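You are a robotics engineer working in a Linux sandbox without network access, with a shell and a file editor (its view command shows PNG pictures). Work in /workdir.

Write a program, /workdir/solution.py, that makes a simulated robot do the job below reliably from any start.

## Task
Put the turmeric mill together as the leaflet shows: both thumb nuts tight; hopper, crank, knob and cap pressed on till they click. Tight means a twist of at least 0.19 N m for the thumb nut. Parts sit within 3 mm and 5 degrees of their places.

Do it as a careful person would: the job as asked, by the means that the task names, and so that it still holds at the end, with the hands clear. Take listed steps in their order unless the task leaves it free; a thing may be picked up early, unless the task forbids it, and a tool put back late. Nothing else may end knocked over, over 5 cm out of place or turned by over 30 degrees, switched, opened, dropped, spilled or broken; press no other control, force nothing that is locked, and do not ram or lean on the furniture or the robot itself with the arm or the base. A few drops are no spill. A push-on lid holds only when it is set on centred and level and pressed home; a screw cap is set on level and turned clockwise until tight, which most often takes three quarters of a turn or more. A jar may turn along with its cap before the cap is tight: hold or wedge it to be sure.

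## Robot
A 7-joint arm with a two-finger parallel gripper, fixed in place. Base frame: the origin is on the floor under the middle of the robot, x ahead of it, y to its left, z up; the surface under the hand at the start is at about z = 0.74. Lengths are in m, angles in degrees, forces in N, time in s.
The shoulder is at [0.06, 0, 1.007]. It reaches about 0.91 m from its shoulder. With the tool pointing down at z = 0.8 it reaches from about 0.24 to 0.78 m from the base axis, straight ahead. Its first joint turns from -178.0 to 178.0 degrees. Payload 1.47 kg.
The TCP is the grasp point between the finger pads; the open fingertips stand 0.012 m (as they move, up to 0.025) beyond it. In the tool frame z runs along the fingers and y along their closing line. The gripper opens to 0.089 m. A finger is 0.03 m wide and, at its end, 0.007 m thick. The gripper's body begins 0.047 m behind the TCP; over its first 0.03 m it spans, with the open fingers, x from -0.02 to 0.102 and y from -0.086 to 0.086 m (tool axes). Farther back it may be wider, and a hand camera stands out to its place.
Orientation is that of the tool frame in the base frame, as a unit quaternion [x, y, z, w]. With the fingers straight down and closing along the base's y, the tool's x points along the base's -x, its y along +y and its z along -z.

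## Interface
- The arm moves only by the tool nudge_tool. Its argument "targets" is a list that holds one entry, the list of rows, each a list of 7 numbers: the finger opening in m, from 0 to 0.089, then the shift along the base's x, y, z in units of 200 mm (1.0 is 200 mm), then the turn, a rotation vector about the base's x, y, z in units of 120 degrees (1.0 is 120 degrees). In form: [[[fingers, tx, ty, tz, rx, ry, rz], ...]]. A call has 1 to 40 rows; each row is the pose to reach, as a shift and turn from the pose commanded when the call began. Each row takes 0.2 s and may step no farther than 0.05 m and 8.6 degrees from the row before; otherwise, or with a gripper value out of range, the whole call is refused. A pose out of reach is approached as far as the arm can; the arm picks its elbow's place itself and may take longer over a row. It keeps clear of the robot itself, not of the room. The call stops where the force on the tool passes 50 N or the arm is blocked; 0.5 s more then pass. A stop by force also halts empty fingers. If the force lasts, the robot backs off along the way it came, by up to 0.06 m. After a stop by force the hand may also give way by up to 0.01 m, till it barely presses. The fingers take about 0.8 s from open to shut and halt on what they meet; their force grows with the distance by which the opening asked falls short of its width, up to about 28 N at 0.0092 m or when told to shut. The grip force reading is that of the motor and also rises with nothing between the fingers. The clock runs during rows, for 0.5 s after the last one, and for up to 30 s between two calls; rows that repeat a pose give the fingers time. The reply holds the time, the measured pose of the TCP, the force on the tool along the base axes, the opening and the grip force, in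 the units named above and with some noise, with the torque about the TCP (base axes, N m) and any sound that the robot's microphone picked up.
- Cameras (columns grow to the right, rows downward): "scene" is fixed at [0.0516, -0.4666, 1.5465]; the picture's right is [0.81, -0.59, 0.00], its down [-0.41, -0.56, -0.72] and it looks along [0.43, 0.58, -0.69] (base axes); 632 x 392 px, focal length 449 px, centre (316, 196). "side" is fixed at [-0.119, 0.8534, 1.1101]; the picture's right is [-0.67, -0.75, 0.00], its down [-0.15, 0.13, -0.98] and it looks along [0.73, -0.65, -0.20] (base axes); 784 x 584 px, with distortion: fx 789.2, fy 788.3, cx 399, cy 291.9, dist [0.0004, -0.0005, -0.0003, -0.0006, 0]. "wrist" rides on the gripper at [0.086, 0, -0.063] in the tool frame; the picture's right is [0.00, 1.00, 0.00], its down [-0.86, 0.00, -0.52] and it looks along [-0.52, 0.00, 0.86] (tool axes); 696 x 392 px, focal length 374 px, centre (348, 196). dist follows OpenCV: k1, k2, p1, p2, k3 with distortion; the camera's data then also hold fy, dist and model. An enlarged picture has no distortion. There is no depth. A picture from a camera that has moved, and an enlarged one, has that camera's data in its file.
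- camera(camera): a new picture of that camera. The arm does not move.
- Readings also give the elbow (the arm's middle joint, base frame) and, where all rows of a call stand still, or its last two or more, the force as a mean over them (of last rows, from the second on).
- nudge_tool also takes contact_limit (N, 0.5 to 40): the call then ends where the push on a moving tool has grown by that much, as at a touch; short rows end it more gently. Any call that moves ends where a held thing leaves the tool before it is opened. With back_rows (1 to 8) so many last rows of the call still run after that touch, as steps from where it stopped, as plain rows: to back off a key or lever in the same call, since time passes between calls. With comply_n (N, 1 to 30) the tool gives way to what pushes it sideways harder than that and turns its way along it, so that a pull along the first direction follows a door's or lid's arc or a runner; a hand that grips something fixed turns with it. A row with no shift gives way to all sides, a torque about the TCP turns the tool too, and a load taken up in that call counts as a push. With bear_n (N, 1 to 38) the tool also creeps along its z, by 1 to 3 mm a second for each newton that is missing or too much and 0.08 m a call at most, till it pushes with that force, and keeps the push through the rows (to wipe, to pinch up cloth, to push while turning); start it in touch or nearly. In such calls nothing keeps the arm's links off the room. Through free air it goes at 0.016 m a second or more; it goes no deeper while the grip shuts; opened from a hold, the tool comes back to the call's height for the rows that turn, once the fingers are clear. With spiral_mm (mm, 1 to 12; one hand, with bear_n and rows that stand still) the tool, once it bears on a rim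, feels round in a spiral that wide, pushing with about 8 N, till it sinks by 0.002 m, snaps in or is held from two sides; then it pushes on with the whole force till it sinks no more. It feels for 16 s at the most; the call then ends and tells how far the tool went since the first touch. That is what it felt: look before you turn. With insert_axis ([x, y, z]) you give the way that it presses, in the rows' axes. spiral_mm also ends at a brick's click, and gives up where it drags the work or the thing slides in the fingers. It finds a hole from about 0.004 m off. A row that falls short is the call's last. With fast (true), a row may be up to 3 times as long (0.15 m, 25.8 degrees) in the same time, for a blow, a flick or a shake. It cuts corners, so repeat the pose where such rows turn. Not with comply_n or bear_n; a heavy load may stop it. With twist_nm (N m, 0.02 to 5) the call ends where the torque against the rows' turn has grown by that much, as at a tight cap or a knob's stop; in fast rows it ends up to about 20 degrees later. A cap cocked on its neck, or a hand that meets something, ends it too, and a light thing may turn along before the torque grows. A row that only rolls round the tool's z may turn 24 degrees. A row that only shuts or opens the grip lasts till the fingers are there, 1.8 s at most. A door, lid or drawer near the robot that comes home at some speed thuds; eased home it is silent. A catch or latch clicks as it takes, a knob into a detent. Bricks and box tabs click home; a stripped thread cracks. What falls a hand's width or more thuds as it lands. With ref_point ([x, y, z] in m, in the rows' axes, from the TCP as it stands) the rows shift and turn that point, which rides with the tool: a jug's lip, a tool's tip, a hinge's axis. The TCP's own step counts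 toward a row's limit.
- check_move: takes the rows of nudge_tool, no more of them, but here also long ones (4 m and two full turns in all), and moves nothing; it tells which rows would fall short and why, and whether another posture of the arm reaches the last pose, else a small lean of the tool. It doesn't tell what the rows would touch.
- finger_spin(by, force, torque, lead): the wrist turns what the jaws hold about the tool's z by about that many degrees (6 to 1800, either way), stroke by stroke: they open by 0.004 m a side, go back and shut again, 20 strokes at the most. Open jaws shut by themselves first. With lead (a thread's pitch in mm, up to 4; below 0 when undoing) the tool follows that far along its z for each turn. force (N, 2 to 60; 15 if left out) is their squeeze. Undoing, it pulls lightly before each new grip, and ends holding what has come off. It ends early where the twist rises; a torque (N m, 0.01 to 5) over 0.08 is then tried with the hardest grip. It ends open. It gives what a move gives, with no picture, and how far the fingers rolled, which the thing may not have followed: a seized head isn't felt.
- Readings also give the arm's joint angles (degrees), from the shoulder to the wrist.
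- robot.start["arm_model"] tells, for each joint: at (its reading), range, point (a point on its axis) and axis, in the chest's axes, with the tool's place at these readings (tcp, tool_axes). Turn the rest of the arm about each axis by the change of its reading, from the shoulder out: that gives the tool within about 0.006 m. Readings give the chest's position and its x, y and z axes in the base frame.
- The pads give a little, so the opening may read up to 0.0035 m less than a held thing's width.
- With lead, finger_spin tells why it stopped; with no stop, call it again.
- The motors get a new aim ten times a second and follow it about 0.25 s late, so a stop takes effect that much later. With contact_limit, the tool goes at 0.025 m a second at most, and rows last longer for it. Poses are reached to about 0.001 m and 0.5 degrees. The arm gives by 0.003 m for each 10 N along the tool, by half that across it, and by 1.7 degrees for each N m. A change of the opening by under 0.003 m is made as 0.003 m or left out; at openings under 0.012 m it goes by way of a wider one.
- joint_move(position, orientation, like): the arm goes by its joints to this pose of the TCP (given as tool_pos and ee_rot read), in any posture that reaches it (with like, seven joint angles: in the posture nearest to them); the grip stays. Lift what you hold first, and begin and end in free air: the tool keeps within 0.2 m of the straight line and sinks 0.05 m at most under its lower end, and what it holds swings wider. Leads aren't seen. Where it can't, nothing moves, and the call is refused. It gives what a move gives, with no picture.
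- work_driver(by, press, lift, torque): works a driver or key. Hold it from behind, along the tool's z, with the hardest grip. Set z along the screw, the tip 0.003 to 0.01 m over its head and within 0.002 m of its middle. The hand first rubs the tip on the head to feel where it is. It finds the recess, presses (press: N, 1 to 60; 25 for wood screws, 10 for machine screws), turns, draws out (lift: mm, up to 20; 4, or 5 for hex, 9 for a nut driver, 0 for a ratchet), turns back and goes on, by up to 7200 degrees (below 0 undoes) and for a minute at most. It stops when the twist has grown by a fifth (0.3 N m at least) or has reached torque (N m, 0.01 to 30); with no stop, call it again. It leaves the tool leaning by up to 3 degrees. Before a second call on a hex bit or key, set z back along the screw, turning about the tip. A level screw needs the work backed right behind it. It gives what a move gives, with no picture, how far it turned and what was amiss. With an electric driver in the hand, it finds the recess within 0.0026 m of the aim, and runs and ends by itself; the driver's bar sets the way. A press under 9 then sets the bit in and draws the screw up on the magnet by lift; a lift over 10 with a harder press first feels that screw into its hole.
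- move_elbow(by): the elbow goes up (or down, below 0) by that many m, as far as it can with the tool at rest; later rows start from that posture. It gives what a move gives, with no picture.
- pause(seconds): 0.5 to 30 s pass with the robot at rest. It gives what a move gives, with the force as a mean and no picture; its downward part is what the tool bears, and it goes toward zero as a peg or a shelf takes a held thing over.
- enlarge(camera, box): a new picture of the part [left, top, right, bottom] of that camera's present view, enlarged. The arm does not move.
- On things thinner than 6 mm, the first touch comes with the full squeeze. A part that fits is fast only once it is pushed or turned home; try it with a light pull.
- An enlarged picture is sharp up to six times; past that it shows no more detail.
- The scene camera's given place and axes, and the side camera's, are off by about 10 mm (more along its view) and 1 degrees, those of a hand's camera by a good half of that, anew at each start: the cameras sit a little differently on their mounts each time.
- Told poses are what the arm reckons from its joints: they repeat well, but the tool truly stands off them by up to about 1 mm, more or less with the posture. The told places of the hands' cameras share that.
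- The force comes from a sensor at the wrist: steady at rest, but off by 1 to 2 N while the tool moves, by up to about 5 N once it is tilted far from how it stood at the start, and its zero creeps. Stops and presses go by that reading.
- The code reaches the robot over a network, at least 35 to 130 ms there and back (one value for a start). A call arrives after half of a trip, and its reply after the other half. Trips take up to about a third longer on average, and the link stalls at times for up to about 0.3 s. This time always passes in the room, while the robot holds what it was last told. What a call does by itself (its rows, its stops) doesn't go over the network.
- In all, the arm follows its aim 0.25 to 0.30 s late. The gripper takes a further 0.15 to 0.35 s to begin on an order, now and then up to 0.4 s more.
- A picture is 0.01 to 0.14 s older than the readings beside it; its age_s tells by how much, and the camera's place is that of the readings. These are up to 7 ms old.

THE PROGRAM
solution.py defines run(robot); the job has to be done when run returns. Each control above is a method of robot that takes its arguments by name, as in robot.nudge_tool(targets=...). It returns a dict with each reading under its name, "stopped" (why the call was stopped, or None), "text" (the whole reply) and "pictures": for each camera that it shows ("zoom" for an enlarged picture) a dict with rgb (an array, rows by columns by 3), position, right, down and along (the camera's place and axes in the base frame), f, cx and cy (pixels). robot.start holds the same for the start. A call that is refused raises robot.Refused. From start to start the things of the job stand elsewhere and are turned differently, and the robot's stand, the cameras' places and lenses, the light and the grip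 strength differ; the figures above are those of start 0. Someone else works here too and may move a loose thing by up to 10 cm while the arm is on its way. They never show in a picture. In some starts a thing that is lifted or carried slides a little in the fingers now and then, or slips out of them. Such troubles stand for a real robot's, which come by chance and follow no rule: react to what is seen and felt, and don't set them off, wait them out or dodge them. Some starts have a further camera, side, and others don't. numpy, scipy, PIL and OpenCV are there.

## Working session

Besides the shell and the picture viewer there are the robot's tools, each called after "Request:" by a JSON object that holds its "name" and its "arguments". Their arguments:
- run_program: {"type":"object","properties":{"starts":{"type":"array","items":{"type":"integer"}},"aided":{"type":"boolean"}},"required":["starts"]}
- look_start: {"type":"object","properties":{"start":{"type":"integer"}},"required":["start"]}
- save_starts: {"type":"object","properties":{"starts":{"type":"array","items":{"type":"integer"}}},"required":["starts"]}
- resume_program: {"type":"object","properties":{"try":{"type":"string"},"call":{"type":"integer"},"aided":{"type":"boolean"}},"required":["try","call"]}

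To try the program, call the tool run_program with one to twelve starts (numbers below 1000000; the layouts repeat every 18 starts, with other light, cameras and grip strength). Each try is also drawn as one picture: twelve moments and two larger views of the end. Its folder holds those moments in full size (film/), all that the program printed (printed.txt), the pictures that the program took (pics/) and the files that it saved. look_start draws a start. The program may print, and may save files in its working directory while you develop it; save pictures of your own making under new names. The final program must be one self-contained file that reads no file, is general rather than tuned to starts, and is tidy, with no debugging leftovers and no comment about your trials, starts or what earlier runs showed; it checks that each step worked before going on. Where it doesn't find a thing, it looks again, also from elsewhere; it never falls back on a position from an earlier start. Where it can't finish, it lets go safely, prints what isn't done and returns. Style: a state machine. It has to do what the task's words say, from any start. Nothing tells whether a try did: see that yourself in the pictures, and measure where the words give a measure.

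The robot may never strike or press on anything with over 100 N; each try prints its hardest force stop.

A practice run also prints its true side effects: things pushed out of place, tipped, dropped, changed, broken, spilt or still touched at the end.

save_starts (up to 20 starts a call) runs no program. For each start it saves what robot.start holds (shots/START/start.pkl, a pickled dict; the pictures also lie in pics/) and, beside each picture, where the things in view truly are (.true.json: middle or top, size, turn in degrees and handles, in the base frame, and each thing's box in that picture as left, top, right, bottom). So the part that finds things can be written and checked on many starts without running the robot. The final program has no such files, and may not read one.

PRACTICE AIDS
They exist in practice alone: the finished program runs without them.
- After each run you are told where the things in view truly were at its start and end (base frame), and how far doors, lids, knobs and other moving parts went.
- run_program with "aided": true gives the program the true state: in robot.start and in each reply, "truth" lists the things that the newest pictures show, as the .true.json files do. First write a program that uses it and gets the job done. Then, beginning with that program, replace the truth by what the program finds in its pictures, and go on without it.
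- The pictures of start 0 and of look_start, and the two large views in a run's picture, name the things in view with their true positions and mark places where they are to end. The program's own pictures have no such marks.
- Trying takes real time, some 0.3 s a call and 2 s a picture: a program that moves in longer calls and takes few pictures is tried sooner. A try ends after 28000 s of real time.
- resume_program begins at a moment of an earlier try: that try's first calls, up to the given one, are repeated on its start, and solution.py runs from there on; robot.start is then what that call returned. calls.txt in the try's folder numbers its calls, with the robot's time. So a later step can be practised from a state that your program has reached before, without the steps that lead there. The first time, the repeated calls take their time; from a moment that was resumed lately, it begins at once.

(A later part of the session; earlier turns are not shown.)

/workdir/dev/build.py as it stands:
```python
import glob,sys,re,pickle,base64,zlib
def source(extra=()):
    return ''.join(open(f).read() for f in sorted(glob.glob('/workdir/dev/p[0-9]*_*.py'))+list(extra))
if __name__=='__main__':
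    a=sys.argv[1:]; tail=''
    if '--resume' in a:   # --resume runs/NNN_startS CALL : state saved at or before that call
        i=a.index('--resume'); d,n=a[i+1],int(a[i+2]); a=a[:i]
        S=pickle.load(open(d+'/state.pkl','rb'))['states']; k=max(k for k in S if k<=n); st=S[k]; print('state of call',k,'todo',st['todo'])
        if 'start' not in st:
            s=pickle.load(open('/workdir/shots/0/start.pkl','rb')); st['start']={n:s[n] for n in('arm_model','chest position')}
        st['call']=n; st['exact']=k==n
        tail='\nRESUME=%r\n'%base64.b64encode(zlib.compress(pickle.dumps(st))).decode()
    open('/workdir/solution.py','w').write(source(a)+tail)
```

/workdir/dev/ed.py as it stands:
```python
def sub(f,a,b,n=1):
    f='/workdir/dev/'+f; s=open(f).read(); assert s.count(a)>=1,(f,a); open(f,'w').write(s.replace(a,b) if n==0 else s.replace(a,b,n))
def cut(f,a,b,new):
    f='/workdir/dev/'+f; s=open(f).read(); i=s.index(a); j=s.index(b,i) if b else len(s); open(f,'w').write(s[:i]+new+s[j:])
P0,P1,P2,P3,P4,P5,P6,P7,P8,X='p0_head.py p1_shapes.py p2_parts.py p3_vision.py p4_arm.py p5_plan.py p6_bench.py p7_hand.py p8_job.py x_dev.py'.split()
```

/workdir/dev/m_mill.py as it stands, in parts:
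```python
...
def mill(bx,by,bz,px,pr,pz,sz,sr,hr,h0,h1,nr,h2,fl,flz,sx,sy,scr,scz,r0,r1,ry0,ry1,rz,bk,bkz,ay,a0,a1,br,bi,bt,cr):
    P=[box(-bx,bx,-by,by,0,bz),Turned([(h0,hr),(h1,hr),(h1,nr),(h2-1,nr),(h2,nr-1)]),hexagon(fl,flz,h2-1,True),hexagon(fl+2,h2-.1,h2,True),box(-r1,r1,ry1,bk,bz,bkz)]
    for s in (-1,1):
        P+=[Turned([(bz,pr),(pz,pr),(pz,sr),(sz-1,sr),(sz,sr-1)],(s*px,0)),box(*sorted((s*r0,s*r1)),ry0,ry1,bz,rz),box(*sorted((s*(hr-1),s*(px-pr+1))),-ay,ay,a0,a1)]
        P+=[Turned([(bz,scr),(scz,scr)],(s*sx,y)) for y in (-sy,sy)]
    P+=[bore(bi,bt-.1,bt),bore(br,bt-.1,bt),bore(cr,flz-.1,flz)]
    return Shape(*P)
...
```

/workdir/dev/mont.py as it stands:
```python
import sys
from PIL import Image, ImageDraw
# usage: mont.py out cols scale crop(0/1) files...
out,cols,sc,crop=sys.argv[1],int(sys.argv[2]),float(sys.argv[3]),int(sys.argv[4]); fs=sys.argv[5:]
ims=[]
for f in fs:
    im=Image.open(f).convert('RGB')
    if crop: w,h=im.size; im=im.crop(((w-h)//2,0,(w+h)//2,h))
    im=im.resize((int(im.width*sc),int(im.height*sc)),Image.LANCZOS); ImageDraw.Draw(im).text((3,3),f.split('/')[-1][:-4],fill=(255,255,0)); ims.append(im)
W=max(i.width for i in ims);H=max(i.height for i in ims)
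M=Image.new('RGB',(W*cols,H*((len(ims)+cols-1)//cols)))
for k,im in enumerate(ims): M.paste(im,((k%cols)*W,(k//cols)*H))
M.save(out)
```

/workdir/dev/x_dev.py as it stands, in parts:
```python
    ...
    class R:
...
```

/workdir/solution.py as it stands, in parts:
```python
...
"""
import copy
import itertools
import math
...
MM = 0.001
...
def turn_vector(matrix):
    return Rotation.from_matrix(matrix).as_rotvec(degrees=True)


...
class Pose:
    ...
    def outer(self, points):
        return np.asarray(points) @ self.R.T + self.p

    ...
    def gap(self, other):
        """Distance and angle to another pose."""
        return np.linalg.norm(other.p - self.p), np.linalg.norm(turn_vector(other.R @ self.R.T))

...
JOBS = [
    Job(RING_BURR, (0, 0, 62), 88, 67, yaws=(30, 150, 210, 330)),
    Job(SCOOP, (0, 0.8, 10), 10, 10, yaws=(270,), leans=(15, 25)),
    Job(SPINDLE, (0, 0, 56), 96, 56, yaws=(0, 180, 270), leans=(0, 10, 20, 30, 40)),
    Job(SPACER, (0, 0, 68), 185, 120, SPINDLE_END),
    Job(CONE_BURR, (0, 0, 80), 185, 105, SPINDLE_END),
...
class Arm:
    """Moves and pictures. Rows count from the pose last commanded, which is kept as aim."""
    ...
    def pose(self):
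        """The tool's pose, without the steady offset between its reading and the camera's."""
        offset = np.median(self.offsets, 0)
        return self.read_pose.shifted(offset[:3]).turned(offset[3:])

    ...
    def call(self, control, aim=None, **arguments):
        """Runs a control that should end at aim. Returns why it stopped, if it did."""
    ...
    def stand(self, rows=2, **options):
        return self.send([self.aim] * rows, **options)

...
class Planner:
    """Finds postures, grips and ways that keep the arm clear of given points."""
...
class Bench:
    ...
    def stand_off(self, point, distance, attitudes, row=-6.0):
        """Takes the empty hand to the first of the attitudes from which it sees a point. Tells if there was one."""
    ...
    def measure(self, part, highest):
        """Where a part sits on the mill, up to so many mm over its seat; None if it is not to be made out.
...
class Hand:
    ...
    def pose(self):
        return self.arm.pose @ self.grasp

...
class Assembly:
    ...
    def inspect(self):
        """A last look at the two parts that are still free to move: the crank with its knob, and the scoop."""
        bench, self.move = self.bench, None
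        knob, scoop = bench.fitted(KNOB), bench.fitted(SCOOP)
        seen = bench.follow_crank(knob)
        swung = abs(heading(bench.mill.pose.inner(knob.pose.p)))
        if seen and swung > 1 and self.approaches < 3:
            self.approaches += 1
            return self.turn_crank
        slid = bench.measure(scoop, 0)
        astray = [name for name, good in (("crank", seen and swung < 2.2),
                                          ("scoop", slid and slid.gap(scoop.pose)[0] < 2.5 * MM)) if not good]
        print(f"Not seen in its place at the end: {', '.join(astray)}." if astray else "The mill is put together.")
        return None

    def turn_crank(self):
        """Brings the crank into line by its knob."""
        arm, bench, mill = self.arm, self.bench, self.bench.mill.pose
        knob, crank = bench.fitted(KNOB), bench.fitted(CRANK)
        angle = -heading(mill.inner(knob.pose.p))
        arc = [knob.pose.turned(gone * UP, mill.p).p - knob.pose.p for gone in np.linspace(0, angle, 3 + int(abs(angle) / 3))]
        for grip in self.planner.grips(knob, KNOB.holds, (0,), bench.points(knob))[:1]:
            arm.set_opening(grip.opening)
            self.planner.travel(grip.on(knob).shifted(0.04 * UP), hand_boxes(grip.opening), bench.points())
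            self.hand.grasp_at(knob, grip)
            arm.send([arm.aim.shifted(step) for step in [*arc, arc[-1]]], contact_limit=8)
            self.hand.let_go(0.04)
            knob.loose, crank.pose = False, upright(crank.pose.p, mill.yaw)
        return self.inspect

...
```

```bash
cd /workdir; python3 - <<'E'
exec(open('/workdir/dev/ed.py').read())
cut(P8,'''        slid = bench.measure(scoop, 0)
''','    def turn_crank','''        slid = bench.measure(scoop, 0)
        astray = [name for name, good in (("crank", seen and swung < 2.2),
                                          ("scoop", slid and slid.gap(scoop.pose)[0] < 2.5 * MM)) if not good]
        print(f"Not seen in its place at the end: {', '.join(astray)}." if astray else "The mill is put together.")
        return self.stand_clear

    def stand_clear(self):
        """Draws the hand up and away from the mill."""
        point = self.bench.mill.pose.outer([0, -0.1, 0])
        with contextlib.suppress(Setback, self.robot.Refused):
            self.bench.stand_off(point, 0.48, [(-180, 15), (-180, 25)])
        return None

''')
sub(P0,"import copy\n","import contextlib\nimport copy\n")
E
cat > dev/x_drop.py <<'E'

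import random
DROP=0.3
_convey=Planner.convey; _send=Arm.send
def convey(s,*a):
    LAST['conv']=True
    try: return _convey(s,*a)
    finally: LAST['conv']=False
Planner.convey=convey
def send(s,poses,**o):
    rnd=LAST.setdefault('rnd',random.Random(int(s.robot.start['pictures']['wrist']['rgb'].sum())))
    if LAST.get('conv') and len(poses)>12 and rnd.random()<DROP and A[0].setbacks<2:
        LAST['conv']=False
        k=rnd.randint(4,min(len(poses)-5,34)); batch=poses[:k+5]; og=s.aim; w=s.width+0.007
        rows=[[s.opening if i<k else min(w,.089),*(p.p-og.p)/.2,*turn_vector(p.R@og.R.T)/120] for i,p in enumerate(batch)]
        s.call('nudge_tool',batch[-1],targets=[np.array(rows).tolist()]); s.stand(5)
        return 'DROPPED the held thing left'
    return _send(s,poses,**o)
Arm.send=send
_jobs=JOBS
E
python3 dev/build.py dev/x_dev.py dev/x_drop.py; tail -30 solution.py | head -12
```

```text
    b.things=[Thing(KINDS[n],Pose(p,R_),sc,lo) for n,p,R_,sc,lo in st['things']]; b.mill=b.fitted(MILL); b.surveyed=True; b.table_z=st['z']; b.table_shade=st['shade']; b.clutter=st['clutter']
    b.fallen={KINDS[n] for n in st['fallen']}; s.todo=JOBS[len(JOBS)-st['todo']:]; b.wanted=Counter([HOLDER]+[j.kind for j in s.todo])
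    a.mount.p,a.mount.R=st['mount']; a.offsets=[st['offset']]*5; a.aim=Pose(*st['aim']) if st['exact'] else a.pose; a.opening=st['opening'] if st['exact'] else a.width
    s.survey=s.choose; return s
def run(robot):
    A[0]=s=Assembly(robot) if not RESUME else resumed(robot); t=time.process_time()
    try: s.run()
    except Exception: log(traceback.format_exc()); print(traceback.format_exc()[-300:])
    log('END t',s.arm.reading['time_s'],'cpu',time.process_time()-t,'todo',len(s.todo))
    pickle.dump(dict(states=LAST.get('states'),views=LAST.get('views')),open('state.pkl','wb'))

import random
```

Request:
{"name": "run_program", "arguments": {"starts": [15,16,17,0,3,5,8,9]}}

```text
start 15: the program ran to its end; ended at 217 s after 147 calls; force stops 0; side effects: none; picture: runs/027_start15/film.png
truly, at the start (base frame, m): catch scoop middle [0.679, 0.02, 0.757], turned 29.0 degrees; six-sided ring burr middle [0.649, 0.367, 0.757], turned -83.0 degrees; mill spindle middle [0.667, 0.481, 0.808], turned -115.0 degrees; brass spacer middle [0.542, 0.453, 0.746], turned 65.0 degrees; cone burr middle [0.72, 0.384, 0.753], turned 72.0 degrees; feed auger middle [0.49, 0.243, 0.75], turned -5.0 degrees; bearing bridge middle [0.498, 0.032, 0.745], turned -168.0 degrees; flanged bush middle [0.549, 0.109, 0.749], turned -80.0 degrees; fineness ring middle [0.574, -0.103, 0.745], turned -115.0 degrees; brass hopper middle [0.775, 0.231, 0.762], turned 89.0 degrees; thumb nut middle [0.566, 0.197, 0.747], turned 81.0 degrees; thumb nut middle [0.516, -0.244, 0.747], turned -87.0 degrees; mill crank middle [0.395, 0.159, 0.752], turned 140.0 degrees; crank knob middle [0.701, -0.15, 0.753], turned -82.0 degrees; red spindle cap middle [0.493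, -0.131, 0.747], turned -170.0 degrees
truly, at the end (base frame, m): catch scoop middle [0.679, 0.02, 0.757], turned 29.0 degrees; six-sided ring burr middle [0.479, 0.251, 0.758], turned -1.0 degrees; mill spindle middle [0.667, 0.481, 0.808], turned -115.0 degrees; brass spacer middle [0.542, 0.453, 0.746], turned 65.0 degrees; cone burr middle [0.72, 0.384, 0.753], turned 72.0 degrees; feed auger middle [0.402, 0.257, 0.75], turned 6.0 degrees; bearing bridge middle [0.498, 0.032, 0.745], turned -168.0 degrees; flanged bush middle [0.549, 0.109, 0.749], turned -80.0 degrees; fineness ring middle [0.574, -0.103, 0.745], turned -115.0 degrees; brass hopper middle [0.775, 0.231, 0.762], turned 89.0 degrees; thumb nut middle [0.566, 0.197, 0.747], turned 81.0 degrees; thumb nut middle [0.516, -0.244, 0.747], turned -87.0 degrees; mill crank middle [0.395, 0.159, 0.752], turned 140.0 degrees; crank knob middle [0.701, -0.15, 0.753], turned -82.0 degrees; red spindle cap middle [0.493, -0.131, 0.747], turned -170.0 degrees; spindle holder middle [0.667, 0.481, 0.755], turned -115.0 degrees
! 75 ring burr what the fingers met is not as wide as the ring burr
! 103 ring burr the arm was stopped on its way (DROPPED the held thing left)
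! 121 ring burr the ring burr is not on the mill
! 145 ring burr what the fingers met is not as wide as the ring burr
! 159 ring burr what the fingers met is not as wide as the ring burr
! 173 ring burr what the fingers met is not as wide as the ring burr
! 187 ring burr what the fingers met is not as wide as the ring burr
! 201 ring burr what the fingers met is not as wide as the ring burr
! 215 ring burr what the fingers met is not as wide as the ring burr
Stopped: what the fingers met is not as wide as the ring burr. Not done: ring burr, scoop, spindle, spacer, cone burr, auger, hopper, bridge, bush, thumb nut, thumb nut, fineness ring, crank, cap, knob.

start 16: the simulator could not run this start; take another

start 17: the program ran to its end; ended at 773 s after 336 calls; force stops 0; side effects: none; picture: runs/027_start17/film.png
truly, at the start (base frame, m): catch scoop middle [0.705, 0.108, 0.757], turned -77.0 degrees; six-sided ring burr middle [0.578, 0.162, 0.757], turned 31.0 degrees; mill spindle middle [0.548, 0.327, 0.808], turned -111.0 degrees; brass spacer middle [0.388, 0.167, 0.746], turned 10.0 degrees; cone burr middle [0.648, 0.206, 0.753], turned 137.0 degrees; feed auger middle [0.497, 0.059, 0.75], turned 131.0 degrees; bearing bridge middle [0.58, -0.251, 0.745], turned -10.0 degrees; flanged bush middle [0.646, -0.374, 0.749], turned 10.0 degrees; fineness ring middle [0.68, -0.158, 0.745], turned -106.0 degrees; brass hopper middle [0.799, -0.087, 0.762], turned -180.0 degrees; thumb nut middle [0.503, 0.142, 0.747], turned 86.0 degrees; thumb nut middle [0.552, -0.063, 0.747], turned 22.0 degrees; mill crank middle [0.771, 0.011, 0.752], turned 41.0 degrees; crank knob middle [0.457, -0.217, 0.753], turned 134.0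 degrees; red spindle cap middle [0.605, -0.083, 0.747], turned 83.0 degrees; spindle holder middle [0.548, 0.327, 0.755], turned -111.0 degrees
truly, at the end (base frame, m): catch scoop middle [0.598, 0.025, 0.767], turned -90.0 degrees; six-sided ring burr middle [0.618, 0.025, 0.819], turned 90.0 degrees; mill spindle middle [0.618, 0.025, 0.86], turned -50.0 degrees; brass spacer middle [0.618, 0.025, 0.814], turned 60.0 degrees; cone burr middle [0.532, 0.13, 0.75], turned -7.0 degrees; feed auger middle [0.435, -0.059, 0.75], turned 116.0 degrees; bearing bridge middle [0.58, -0.251, 0.745], turned -10.0 degrees; flanged bush middle [0.646, -0.374, 0.749], turned 10.0 degrees; fineness ring middle [0.68, -0.158, 0.745], turned -106.0 degrees; brass hopper middle [0.799, -0.087, 0.762], turned -180.0 degrees; thumb nut middle [0.503, 0.142, 0.747], turned 86.0 degrees; thumb nut middle [0.552, -0.063, 0.747], turned 22.0 degrees; mill crank middle [0.771, 0.011, 0.752], turned 41.0 degrees; crank knob middle [0.457, -0.217, 0.753], turned 134.0 degrees; red spindle cap middle [0.605, -0.083, 0.747], turned 83.0 degrees; spindle holder middle [0.548, 0.327, 0.755], turned -111.0 degrees
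! 257 cone burr the arm was stopped on its way (DROPPED the held thing left)
! 265 cone burr there is no way to take the cone burr
! 314 cone burr there is no way to take the cone burr
! 357 cone burr there is no way to take the cone burr
! 424 cone burr there is no way to take the cone burr
! 515 cone burr there is no way to take the cone burr
! 608 cone burr there is no way to take the cone burr
! 698 cone burr there is no way to take the cone burr
! 742 cone burr there is no way to take the cone burr
Stopped: there is no way to take the cone burr. Not done: cone burr, auger, hopper, bridge, bush, thumb nut, thumb nut, fineness ring, crank, cap, knob.

start 0: the program ran to its end; ended at 226 s after 141 calls; force stops 0; side effects: none; picture: runs/027_start0/film.png
truly, at the start (base frame, m): catch scoop middle [0.491, 0.313, 0.757], turned 116.0 degrees; six-sided ring burr middle [0.75, 0.221, 0.757], turned 54.0 degrees; mill spindle middle [0.64, 0.37, 0.808], turned -66.0 degrees; brass spacer middle [0.593, 0.512, 0.746], turned -42.0 degrees; cone burr middle [0.622, 0.242, 0.753], turned 93.0 degrees; feed auger middle [0.483, 0.004, 0.75], turned 173.0 degrees; bearing bridge middle [0.388, -0.062, 0.745], turned 84.0 degrees; flanged bush middle [0.431, -0.23, 0.749], turned 44.0 degrees; fineness ring middle [0.58, -0.215, 0.745], turned 170.0 degrees; brass hopper middle [0.799, 0.068, 0.762], turned 54.0 degrees; thumb nut middle [0.707, 0.135, 0.747], turned -96.0 degrees; thumb nut middle [0.569, -0.069, 0.747], turned 69.0 degrees; mill crank middle [0.496, 0.154, 0.752], turned -82.0 degrees; crank knob middle [0.553, 0.019, 0.753], turned -95.0 degrees; red spindle cap middle [0.714, -0.131, 0.747], turned 6.0 degrees
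truly, at the end (base frame, m): catch scoop middle [0.491, 0.313, 0.757], turned 116.0 degrees; six-sided ring burr middle [0.757, 0.1, 0.758], turned 58.0 degrees; mill spindle middle [0.64, 0.37, 0.808], turned -66.0 degrees; brass spacer middle [0.593, 0.512, 0.746], turned -42.0 degrees; cone burr middle [0.622, 0.242, 0.753], turned 93.0 degrees; feed auger middle [0.483, 0.004, 0.75], turned 173.0 degrees; bearing bridge middle [0.388, -0.062, 0.745], turned 84.0 degrees; flanged bush middle [0.431, -0.23, 0.749], turned 44.0 degrees; fineness ring middle [0.58, -0.215, 0.745], turned 170.0 degrees; brass hopper middle [0.8, 0.067, 0.762], turned 54.0 degrees; thumb nut middle [0.695, 0.171, 0.747], turned -61.0 degrees; thumb nut middle [0.569, -0.069, 0.747], turned 69.0 degrees; mill crank middle [0.496, 0.154, 0.752], turned -82.0 degrees; crank knob middle [0.553, 0.019, 0.753], turned -95.0 degrees; red spindle cap middle [0.714, -0.131, 0.747], turned 6.0 degrees; spindle holder middle [0.64, 0.37, 0.755], turned -66.0 degrees
! 84 ring burr the arm was stopped on its way (DROPPED the held thing left)
! 110 ring burr what the fingers met is not as wide as the ring burr
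! 127 ring burr what the fingers met is not as wide as the ring burr
! 143 ring burr what the fingers met is not as wide as the ring burr
! 159 ring burr what the fingers met is not as wide as the ring burr
! 176 ring burr what the fingers met is not as wide as the ring burr
! 192 ring burr what the fingers met is not as wide as the ring burr
! 208 ring burr what the fingers met is not as wide as the ring burr
! 224 ring burr what the fingers met is not as wide as the ring burr
Stopped: what the fingers met is not as wide as the ring burr. Not done: ring burr, scoop, spindle, spacer, cone burr, auger, hopper, bridge, bush, thumb nut, thumb nut, fineness ring, crank, cap, knob.

start 3: the program ran to its end; ended at 1484 s after 751 calls; force stops 3, the hardest at 446 N; side effects: none; picture: runs/027_start3/film.png
truly, at the start (base frame, m): catch scoop middle [0.534, 0.09, 0.757], turned 178.0 degrees; six-sided ring burr middle [0.67, 0.091, 0.757], turned 92.0 degrees; mill spindle middle [0.561, 0.231, 0.808], turned -107.0 degrees; brass spacer middle [0.65, 0.327, 0.746], turned 138.0 degrees; cone burr middle [0.381, 0.024, 0.753], turned 98.0 degrees; feed auger middle [0.466, 0.325, 0.75], turned 126.0 degrees; bearing bridge middle [0.653, -0.267, 0.745], turned -127.0 degrees; flanged bush middle [0.452, -0.099, 0.749], turned 87.0 degrees; fineness ring middle [0.748, -0.295, 0.745], turned 40.0 degrees; brass hopper middle [0.747, -0.041, 0.762], turned 20.0 degrees; thumb nut middle [0.551, -0.357, 0.747], turned 150.0 degrees; thumb nut middle [0.566, -0.2, 0.747], turned -137.0 degrees; mill crank middle [0.837, -0.308, 0.752], turned 63.0 degrees; crank knob middle [0.52, -0.11, 0.753], turned 169.0 degrees; red spindle cap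 middle [0.804, -0.239, 0.747], turned -174.0 degrees
truly, at the end (base frame, m): catch scoop middle [0.598, -0.025, 0.767], turned -90.0 degrees; six-sided ring burr middle [0.618, -0.025, 0.819], turned -30.0 degrees; mill spindle middle [0.618, -0.025, 0.86], turned -118.0 degrees; brass spacer middle [0.618, -0.025, 0.814], turned -1.0 degrees; cone burr middle [0.618, -0.025, 0.833], turned 11.0 degrees; feed auger middle [0.407, 0.163, 0.75], turned -72.0 degrees; bearing bridge middle [0.653, -0.267, 0.745], turned -127.0 degrees; flanged bush middle [0.452, -0.099, 0.749], turned 87.0 degrees; fineness ring middle [0.748, -0.295, 0.745], turned 40.0 degrees; brass hopper middle [0.747, -0.041, 0.762], turned 20.0 degrees; thumb nut middle [0.551, -0.357, 0.747], turned 150.0 degrees; thumb nut middle [0.566, -0.2, 0.747], turned -137.0 degrees; mill crank middle [0.837, -0.308, 0.752], turned 63.0 degrees; crank knob middle [0.52, -0.11, 0.753], turned 169.0 degrees; red spindle cap middle [0.804, -0.239, 0.747], turned -174.0 degrees; spindle holder middle [0.561, 0.231, 0.755], turned -107.0 degrees
! 155 spindle the arm was stopped on its way (DROPPED the held thing left)
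! 372 spindle the arm was stopped on its way (the force on the tool passed its limit
! 564 auger the arm was stopped on its way (DROPPED the held thing left)
! 679 auger the auger does not go in
! 792 auger the auger does not go in
! 905 auger the auger does not go in
! 1019 auger the auger does not go in
! 1132 auger the auger does not go in
! 1244 auger the auger does not go in
! 1357 auger the auger does not go in
! 1470 auger the auger does not go in
Stopped: the auger does not go in. Not done: auger, hopper, bridge, bush, thumb nut, thumb nut, fineness ring, crank, cap, knob.

start 5: the program ran to its end; ended at 204 s after 141 calls; force stops 0; side effects: none; picture: runs/027_start5/film.png
truly, at the start (base frame, m): catch scoop middle [0.556, 0.185, 0.757], turned 114.0 degrees; six-sided ring burr middle [0.435, 0.008, 0.757], turned 66.0 degrees; mill spindle middle [0.554, 0.32, 0.808], turned -78.0 degrees; brass spacer middle [0.694, 0.202, 0.746], turned -8.0 degrees; cone burr middle [0.705, 0.285, 0.753], turned 64.0 degrees; feed auger middle [0.702, 0.072, 0.75], turned 151.0 degrees; bearing bridge middle [0.498, -0.248, 0.745], turned 65.0 degrees; flanged bush middle [0.506, 0.061, 0.749], turned 40.0 degrees; fineness ring middle [0.625, -0.113, 0.745], turned -65.0 degrees; brass hopper middle [0.767, -0.393, 0.762], turned -8.0 degrees; thumb nut middle [0.697, 0.15, 0.747], turned 142.0 degrees; thumb nut middle [0.709, -0.006, 0.747], turned -170.0 degrees; mill crank middle [0.773, -0.003, 0.752], turned 84.0 degrees; crank knob middle [0.642, -0.347, 0.753], turned -106.0 degrees; red spindle cap middle [0.691, -0.257, 0.747], turned 122.0 degrees
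truly, at the end (base frame, m): catch scoop middle [0.556, 0.185, 0.757], turned 114.0 degrees; six-sided ring burr middle [0.453, -0.02, 0.758], turned 7.0 degrees; mill spindle middle [0.554, 0.32, 0.808], turned -78.0 degrees; brass spacer middle [0.694, 0.202, 0.746], turned -8.0 degrees; cone burr middle [0.705, 0.285, 0.753], turned 64.0 degrees; feed auger middle [0.702, 0.072, 0.75], turned 151.0 degrees; bearing bridge middle [0.498, -0.248, 0.745], turned 65.0 degrees; flanged bush middle [0.506, 0.061, 0.749], turned 40.0 degrees; fineness ring middle [0.625, -0.113, 0.745], turned -65.0 degrees; brass hopper middle [0.767, -0.393, 0.762], turned -8.0 degrees; thumb nut middle [0.697, 0.15, 0.747], turned 142.0 degrees; thumb nut middle [0.709, -0.006, 0.747], turned -170.0 degrees; mill crank middle [0.773, -0.003, 0.752], turned 84.0 degrees; crank knob middle [0.642, -0.347, 0.753], turned -106.0 degrees; red spindle cap middle [0.691, -0.257, 0.747], turned 122.0 degrees; spindle holder middle [0.554, 0.32, 0.755], turned -78.0 degrees
! 81 ring burr the arm was stopped on its way (DROPPED the held thing left)
! 104 ring burr what the fingers met is not as wide as the ring burr
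! 118 ring burr what the fingers met is not as wide as the ring burr
! 132 ring burr what the fingers met is not as wide as the ring burr
! 146 ring burr what the fingers met is not as wide as the ring burr
! 160 ring burr what the fingers met is not as wide as the ring burr
! 175 ring burr what the fingers met is not as wide as the ring burr
! 189 ring burr what the fingers met is not as wide as the ring burr
! 203 ring burr what the fingers met is not as wide as the ring burr
Stopped: what the fingers met is not as wide as the ring burr. Not done: ring burr, scoop, spindle, spacer, cone burr, auger, hopper, bridge, bush, thumb nut, thumb nut, fineness ring, crank, cap, knob.

start 8: the simulator could not run this start; take another

start 9: the program ran to its end; ended at 297 s after 176 calls; force stops 0; side effects: none; picture: runs/027_start9/film.png
truly, at the start (base frame, m): catch scoop middle [0.531, 0.39, 0.757], turned 42.0 degrees; six-sided ring burr middle [0.579, 0.568, 0.757], turned 111.0 degrees; mill spindle middle [0.691, 0.378, 0.808], turned -63.0 degrees; brass spacer middle [0.494, 0.296, 0.746], turned 11.0 degrees; cone burr middle [0.486, 0.209, 0.753], turned 86.0 degrees; feed auger middle [0.67, 0.172, 0.75], turned 172.0 degrees; bearing bridge middle [0.759, -0.136, 0.745], turned -100.0 degrees; flanged bush middle [0.554, -0.127, 0.749], turned 70.0 degrees; fineness ring middle [0.391, 0.073, 0.745], turned 73.0 degrees; brass hopper middle [0.724, -0.323, 0.762], turned -177.0 degrees; thumb nut middle [0.707, 0.093, 0.747], turned -123.0 degrees; thumb nut middle [0.657, -0.147, 0.747], turned 94.0 degrees; mill crank middle [0.484, 0.109, 0.752], turned 137.0 degrees; crank knob middle [0.599, -0.348, 0.753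], turned -11.0 degrees; red spindle cap middle [0.575, -0.277, 0.747], turned 39.0 degrees; lemon scent wick middle [0.538, -0.45, 0.758], turned -90.0 degrees
truly, at the end (base frame, m): catch scoop middle [0.531, 0.39, 0.757], turned 42.0 degrees; six-sided ring burr middle [0.6, 0.24, 0.758], turned -60.0 degrees; mill spindle middle [0.691, 0.378, 0.808], turned -63.0 degrees; brass spacer middle [0.494, 0.296, 0.746], turned 11.0 degrees; cone burr middle [0.482, 0.209, 0.753], turned 81.0 degrees; feed auger middle [0.67, 0.172, 0.75], turned 172.0 degrees; bearing bridge middle [0.759, -0.136, 0.745], turned -100.0 degrees; flanged bush middle [0.554, -0.127, 0.749], turned 70.0 degrees; fineness ring middle [0.391, 0.073, 0.745], turned 73.0 degrees; brass hopper middle [0.724, -0.323, 0.762], turned -177.0 degrees; thumb nut middle [0.707, 0.093, 0.747], turned -123.0 degrees; thumb nut middle [0.657, -0.147, 0.747], turned 94.0 degrees; mill crank middle [0.484, 0.109, 0.752], turned 137.0 degrees; crank knob middle [0.599, -0.348, 0.753], turned -11.0 degrees; red spindle cap middle [0.575, -0.277, 0.747], turned 39.0 degrees; spindle holder middle [0.691, 0.378, 0.755], turned -63.0 degrees
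! 79 ring burr the arm was stopped on its way (DROPPED the held thing left)
! 129 ring burr the arm was stopped on its way (DROPPED the held thing left)
! 198 ring burr what the fingers met is not as wide as the ring burr
! 213 ring burr what the fingers met is not as wide as the ring burr
! 229 ring burr what the fingers met is not as wide as the ring burr
! 245 ring burr what the fingers met is not as wide as the ring burr
! 263 ring burr what the fingers met is not as wide as the ring burr
! 279 ring burr what the fingers met is not as wide as the ring burr
! 295 ring burr what the fingers met is not as wide as the ring burr
Stopped: what the fingers met is not as wide as the ring burr. Not done: ring burr, scoop, spindle, spacer, cone burr, auger, hopper, bridge, bush, thumb nut, thumb nut, fineness ring, crank, cap, knob.
```

```bash
cd /workdir; sed -n '/== pick spindle/,/== pick spacer/p' runs/027_start3/log.txt | cut -c1-215 | head -70
```

```text
== pick spindle #80 t 133.1 [0.563, 0.232, 0.744] tilt 0 lean 0 cost 0.44 seat
  found [-0.99 -0.08 -0.01] [0.1 0.1 0. ] 0.75 s010
   #88 nudge_ 5 t 145.2 [-256.   -57.4   90.1] F [0.1 0.  0.1] w 26.0  
  lower_in spindle #90 t 148.1
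  route 2 30 z 167 cpu 0.12
   #91 nudge_ t 153.8 [-42.1 -74.6 110.6] F [-0.3 -0.5  0. ] w 16.8  {'heard': 'thud'}
!! recover the arm was stopped on its way (DROPPED the held thing left) #92 155.8 [-42.2 -74.9 110.4]
  search spindle #94 t 158.5
  stock + spindle(0.48,0.11,T90)0.49 -  s011
== pick spindle #123 t 196.5 [0.492, 0.049, 0.745] tilt 90 lean -35 cost 4.15 seat
  stock + knob(0.52,-0.11,T90)0.47 - knob(0.52,-0.11,T90)0.35 spindle(0.48,0.11,T90)0.03 s012
  search spindle #127 t 212.8
  stock + knob(0.52,-0.11,T90)0.73 - knob(0.52,-0.11,T90)0.40 s013
  stock + spindle(0.91,0.05,T90)0.37 -  s014
  stock + spindle(0.48,0.11,T90)0.48 - spindle(0.91,0.05,T90)0.37 s015
== pick spindle #172 t 286.6 [0.492, 0.049, 0.745] tilt 90 lean -35 cost 4.15 seat
  stock +  - spindle(0.48,0.11,T90)0.02 s016
  search spindle #176 t 320.9
  stock + knob(0.52,-0.11,T90)0.74 - knob(0.52,-0.10,T90)0.51 s017
  stock + spindle(0.48,-0.02,T90)0.39 -  s018
== pick spindle #205 t 357.6 [0.461, -0.084, 0.745] tilt 90 lean -35 cost 4.16 seat
   #207 joint_ t 372.2 [ -55.5 -108.9  128.8] F [-0.1 -0.6  0. ] w 26.0 the force on the tool passed its limit at 446 N (the reading 
!! recover the arm was stopped on its way (the force on the tool passed its limit at 446 N (the readings are from after the stop); the commanded pose is now the measured one) #207 372.2 [ -55.5 -108.9  128.8]
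== pick spindle #208 t 373.4 [0.461, -0.084, 0.745] tilt 90 lean -35 cost 4.16 seat
  stock +  - spindle(0.48,-0.02,T90)0.01 s019
  search spindle #212 t 376.9
  stock + spindle(0.41,0.07,T90)0.33 -  s020
== pick spindle #241 t 418.6 [0.48, 0.055, 0.745] tilt 90 lean -35 cost 5.78 seat
  found [ 0.12  0.01 -0.04] [-0.  0.  0.] 0.81 s021
   #248 nudge_ 5 t 439.1 [ -97.1 -231.2   10. ] F [0.5 0.  0.6] w 25.6  
  lower_in spindle #250 t 442.2
  HIGH carry 400
  inhand [-0.21 -0.28  0.15] [0.  0.1 0. ] 0.59 [ -0.    0.7 109.2] s022
  sight [-0.01  0.08 96.16] [0.67] s023
   #256 nudge_ 6 t 471.8 [ 0.3  0.5 56.3] F [ 0.5 -0.4 -0.1] w 10.1  
  measure spindle 1 [ 0.49 -0.11  0.  ] [-0.1  0.1  0. ] 0.8 s024
== pick spacer #262 t 479.2 [0.65, 0.327, 0.74] tilt 0 lean 0 cost 0.41 seat
```

```bash
cd /workdir; sed -n '203,210p' runs/027_start3/calls.txt | cut -c1-420; python3 dev/mont.py /tmp/m.jpg 3 0.6 0 runs/027_start3/s01[1245689]*.jpg runs/027_start3/s02[01]*.jpg; ls runs/027_start3/film
```

```text
203 356.5 s joint_move
204 357.6 s nudge_tool
205 357.6 s camera
206 370.6 s nudge_tool
207 372.2 s joint_move
208 373.4 s nudge_tool
209 374.7 s nudge_tool
210 375.9 s joint_move
00_0s.png
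01_36s.png
02_99s.png
03_140s.png
04_210s.png
05_316s.png
06_491s.png
07_688s.png
08_878s.png
09_1050s.png
10_1304s.png
11_1484s.png
```

View /tmp/m.jpg

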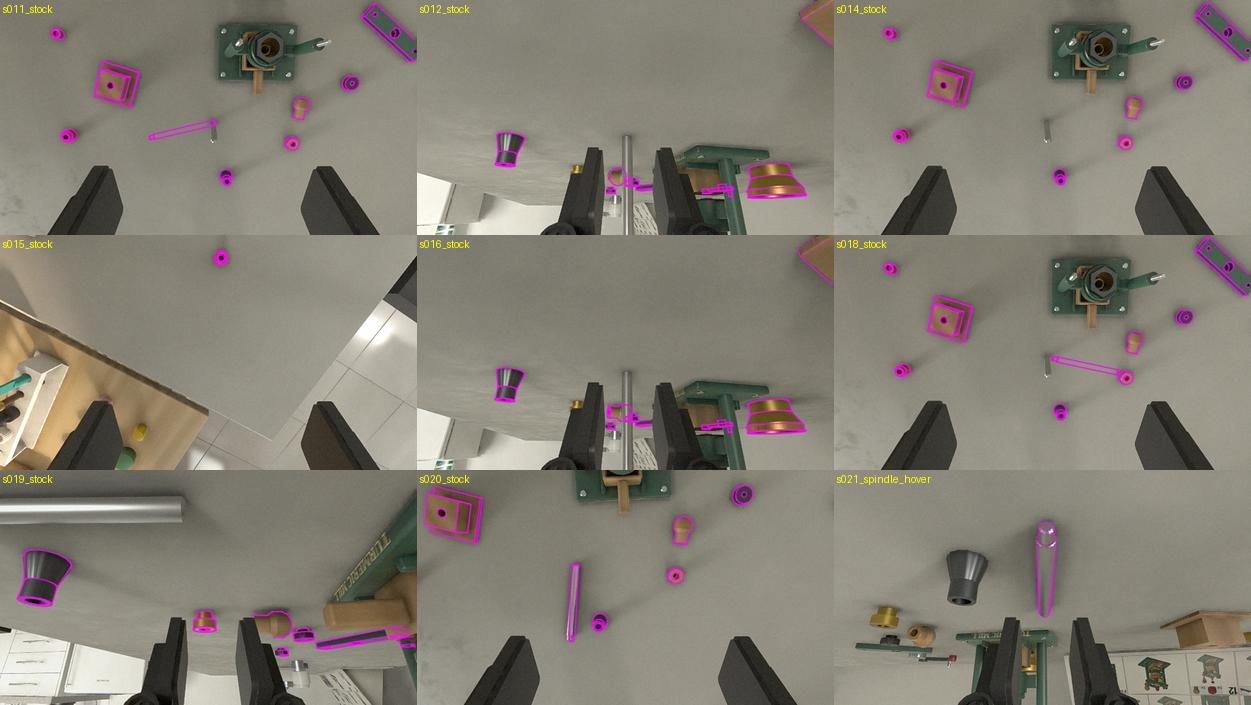

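```bash
cd /workdir; sed -n '/== pick cone/,$p' runs/027_start17/log.txt | grep -v '^   #'| cut -c1-175 | head -16;  sed -n '/== pick auger/,$p' runs/027_start3/log.txt | cut -c1-175 | head -42
```

```text
== pick cone burr #151 t 236.6 [0.649, 0.205, 0.74] tilt 0 lean 0 cost 0.43 seat
  found [ 0.01 -0.08 -0.19] [0. 0. 0.] 0.84 s023
  lower_in cone burr #160 t 250.0
  route 1 27 z 98 cpu 0.1
!! recover the arm was stopped on its way (DROPPED the held thing left) #162 257.3 [-124.6    0.2  207.4]
  search cone burr #164 t 260.4
  stock + cone burr(0.53,0.13,T99)0.54 -  s024
!! recover there is no way to take the cone burr #168 265.7 [-120.4  -22.7  262.1]
  search  #169 t 296.9
  stock + cone burr(0.54,0.14)0.33 -  s025
== pick cone burr #176 t 306.0 [0.535, 0.138, 0.74] tilt 0 lean 0 cost 1.45 seat
  stock + cone burr(0.54,0.13,T180)0.28 - cone burr(0.54,0.14)0.21 s026
  found [ -6.72  13.07 -14.94] [-70.4 -57.3 -82.4] 0.77 s027
!! recover there is no way to take the cone burr #181 314.6 [-113.8  -84.2   56.5]
  search  #182 t 347.1
  stock + cone burr(0.53,0.13,T180)0.31 -  s028
== pick auger #304 t 546.5 [0.467, 0.325, 0.74] tilt 0 lean 0 cost 0.44 seat
  found [ 0.01 -0.26  0.1 ] [0. 0. 0.] 0.67 s033
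   #311 nudge_ 5 t 555.8 [-350.  -151.9    4.5] F [-0.1 -0.5  0.5] w 36.7  
  lower_in auger #313 t 558.9
  route 1 36 z 84 cpu 0.11
!! recover the arm was stopped on its way (DROPPED the held thing left) #315 564.1 [-193.3 -192.8   55.6]
  search auger #317 t 566.7
  stock + knob(0.52,-0.11,T90)0.75 auger(0.42,0.16,T90)0.54 - knob(0.52,-0.11,T90)0.47 s034
== pick auger #321 t 571.7 [0.425, 0.164, 0.751] tilt 90 lean 0 cost 0.71 [0.42 0.15 0.75]
  found [ -9.74  -3.91 -10.4 ] [-116.2  -20.8  116.2] 0.59 s035
== pick auger #326 t 578.9 [0.415, 0.159, 0.741] tilt 0 lean 0 cost 0.73 seat
  found [-0.04 -0.02  0.08] [0. 0. 0.] 0.6 s036
   #333 nudge_ 5 t 586.9 [-183.8 -202.7    4.4] F [-0.5 -0.3  0.5] w 37.2  
  lower_in auger #335 t 589.9
  route 1 32 z 84 cpu 0.11
  inhand [0.6  0.65 0.  ] [ 0.  0. -0.] 0.62 [  0.5  -0.8 207.6] s037
  sight [  0.46  -0.29 184.78] [0.75, 0.83] s038
   #341 nudge_ 6 t 600.2 [  0.3   0.6 185.1] F [-0.5 -0.5  0.5] w 19.5 stopped in row 4: the force on the tool changed by as much a 
   #342 nudge_ 6 t 601.4 [  0.3  -0.1 185. ] F [-0.2 -0.5  1.1] w 19.5 stopped in row 3: the force on the tool changed by as much a 
  route 1 6 z 224 cpu 0.02
  inhand [ 0.09 -0.14 -0.  ] [-0. -0. -0.] 0.63 [  0.8  -1.  201.8] s039
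  sight [  0.18  -0.23 184.98] [0.77, 0.81] s040
   #349 nudge_ 6 t 607.7 [  0.3  -0.  185. ] F [-0.4 -0.5  1.4] w 19.5 stopped in row 4: the force on the tool changed by as much a 
   #350 nudge_ 6 t 608.9 [  0.5  -1.  185.1] F [-0.4 -0.7  1. ] w 19.5 stopped in row 3: the force on the tool changed by as much a 
   #351 nudge_ 9 2.5 t 626.1 [  0.1   1.1 185.1] F [-0.4 -0.6  8.9] w 19.5  
   #352 nudge_ 6 t 627.3 [  0.3   1.3 185.1] F [-0.6 -0.8  1.4] w 19.5 stopped in row 3: the force on the tool changed by as much a 
  route 1 6 z 224 cpu 0.02
  inhand [-0.05  0.14 -0.  ] [ 0. -0. -0.] 0.68 [ -0.3  -1.9 205.1] s041
  sight [  0.16   0.03 184.89] [0.75, 0.83] s042
   #359 nudge_ 6 t 633.6 [ -0.4  -0.1 185.1] F [-0.1 -0.5  1.3] w 19.5 stopped in row 4: the force on the tool changed by as much a 
   #360 nudge_ 6 t 634.9 [ -0.2  -0.3 185.1] F [-0.2 -0.4  1.5] w 19.5 stopped in row 3: the force on the tool changed by as much a 
   #361 nudge_ 9 2.5 t 652.1 [ -0.3   0.7 185.1] F [-0.6 -0.9  8.9] w 19.5  
   #362 nudge_ 6 t 653.3 [ -0.2   0.8 185.1] F [-0.5 -0.6  1.3] w 19.5 stopped in row 3: the force on the tool changed by as much a 
  route 1 6 z 224 cpu 0.02
  inhand [-0.06 -0.03  0.  ] [0. 0. 0.] 0.68 [ -0.2  -1.5 207.5] s043
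  sight [  0.06   0.18 184.81] [0.76, 0.81] s044
   #369 nudge_ 6 t 659.6 [  0.   -0.6 185.1] F [-0.5 -0.6  1.3] w 19.5 stopped in row 4: the force on the tool changed by as much a 
   #370 nudge_ 6 t 660.8 [  0.1  -0.1 185.1] F [-0.3 -0.5  1. ] w 19.5 stopped in row 3: the force on the tool changed by as much a 
   #371 nudge_ 9 2.5 t 678.1 [ -0.7   1.8 185. ] F [-0.4 -0.5  8.5] w 19.5  
   #372 nudge_ 6 t 679.2 [ -0.2   1.8 185. ] F [-0.3 -0.5  1.3] w 19.5 stopped in row 3: the force on the tool changed by as much a 
!! recover the auger does not go in #372 679.2 [ -0.2   1.8 185. ]
  put_back auger #372 t 679.2
```

```bash
cd /workdir; python3 dev/mont.py /tmp/m.jpg 3 0.6 0 runs/027_start3/s03[3567]*.jpg runs/027_start17/s02[47]*.jpg $(ls runs/027_start{0,9,15}/*hover*.jpg | awk -F/ '{l[$2]=$0} END{for(k in l)print l[k]}')
```

```text
(no output)
```

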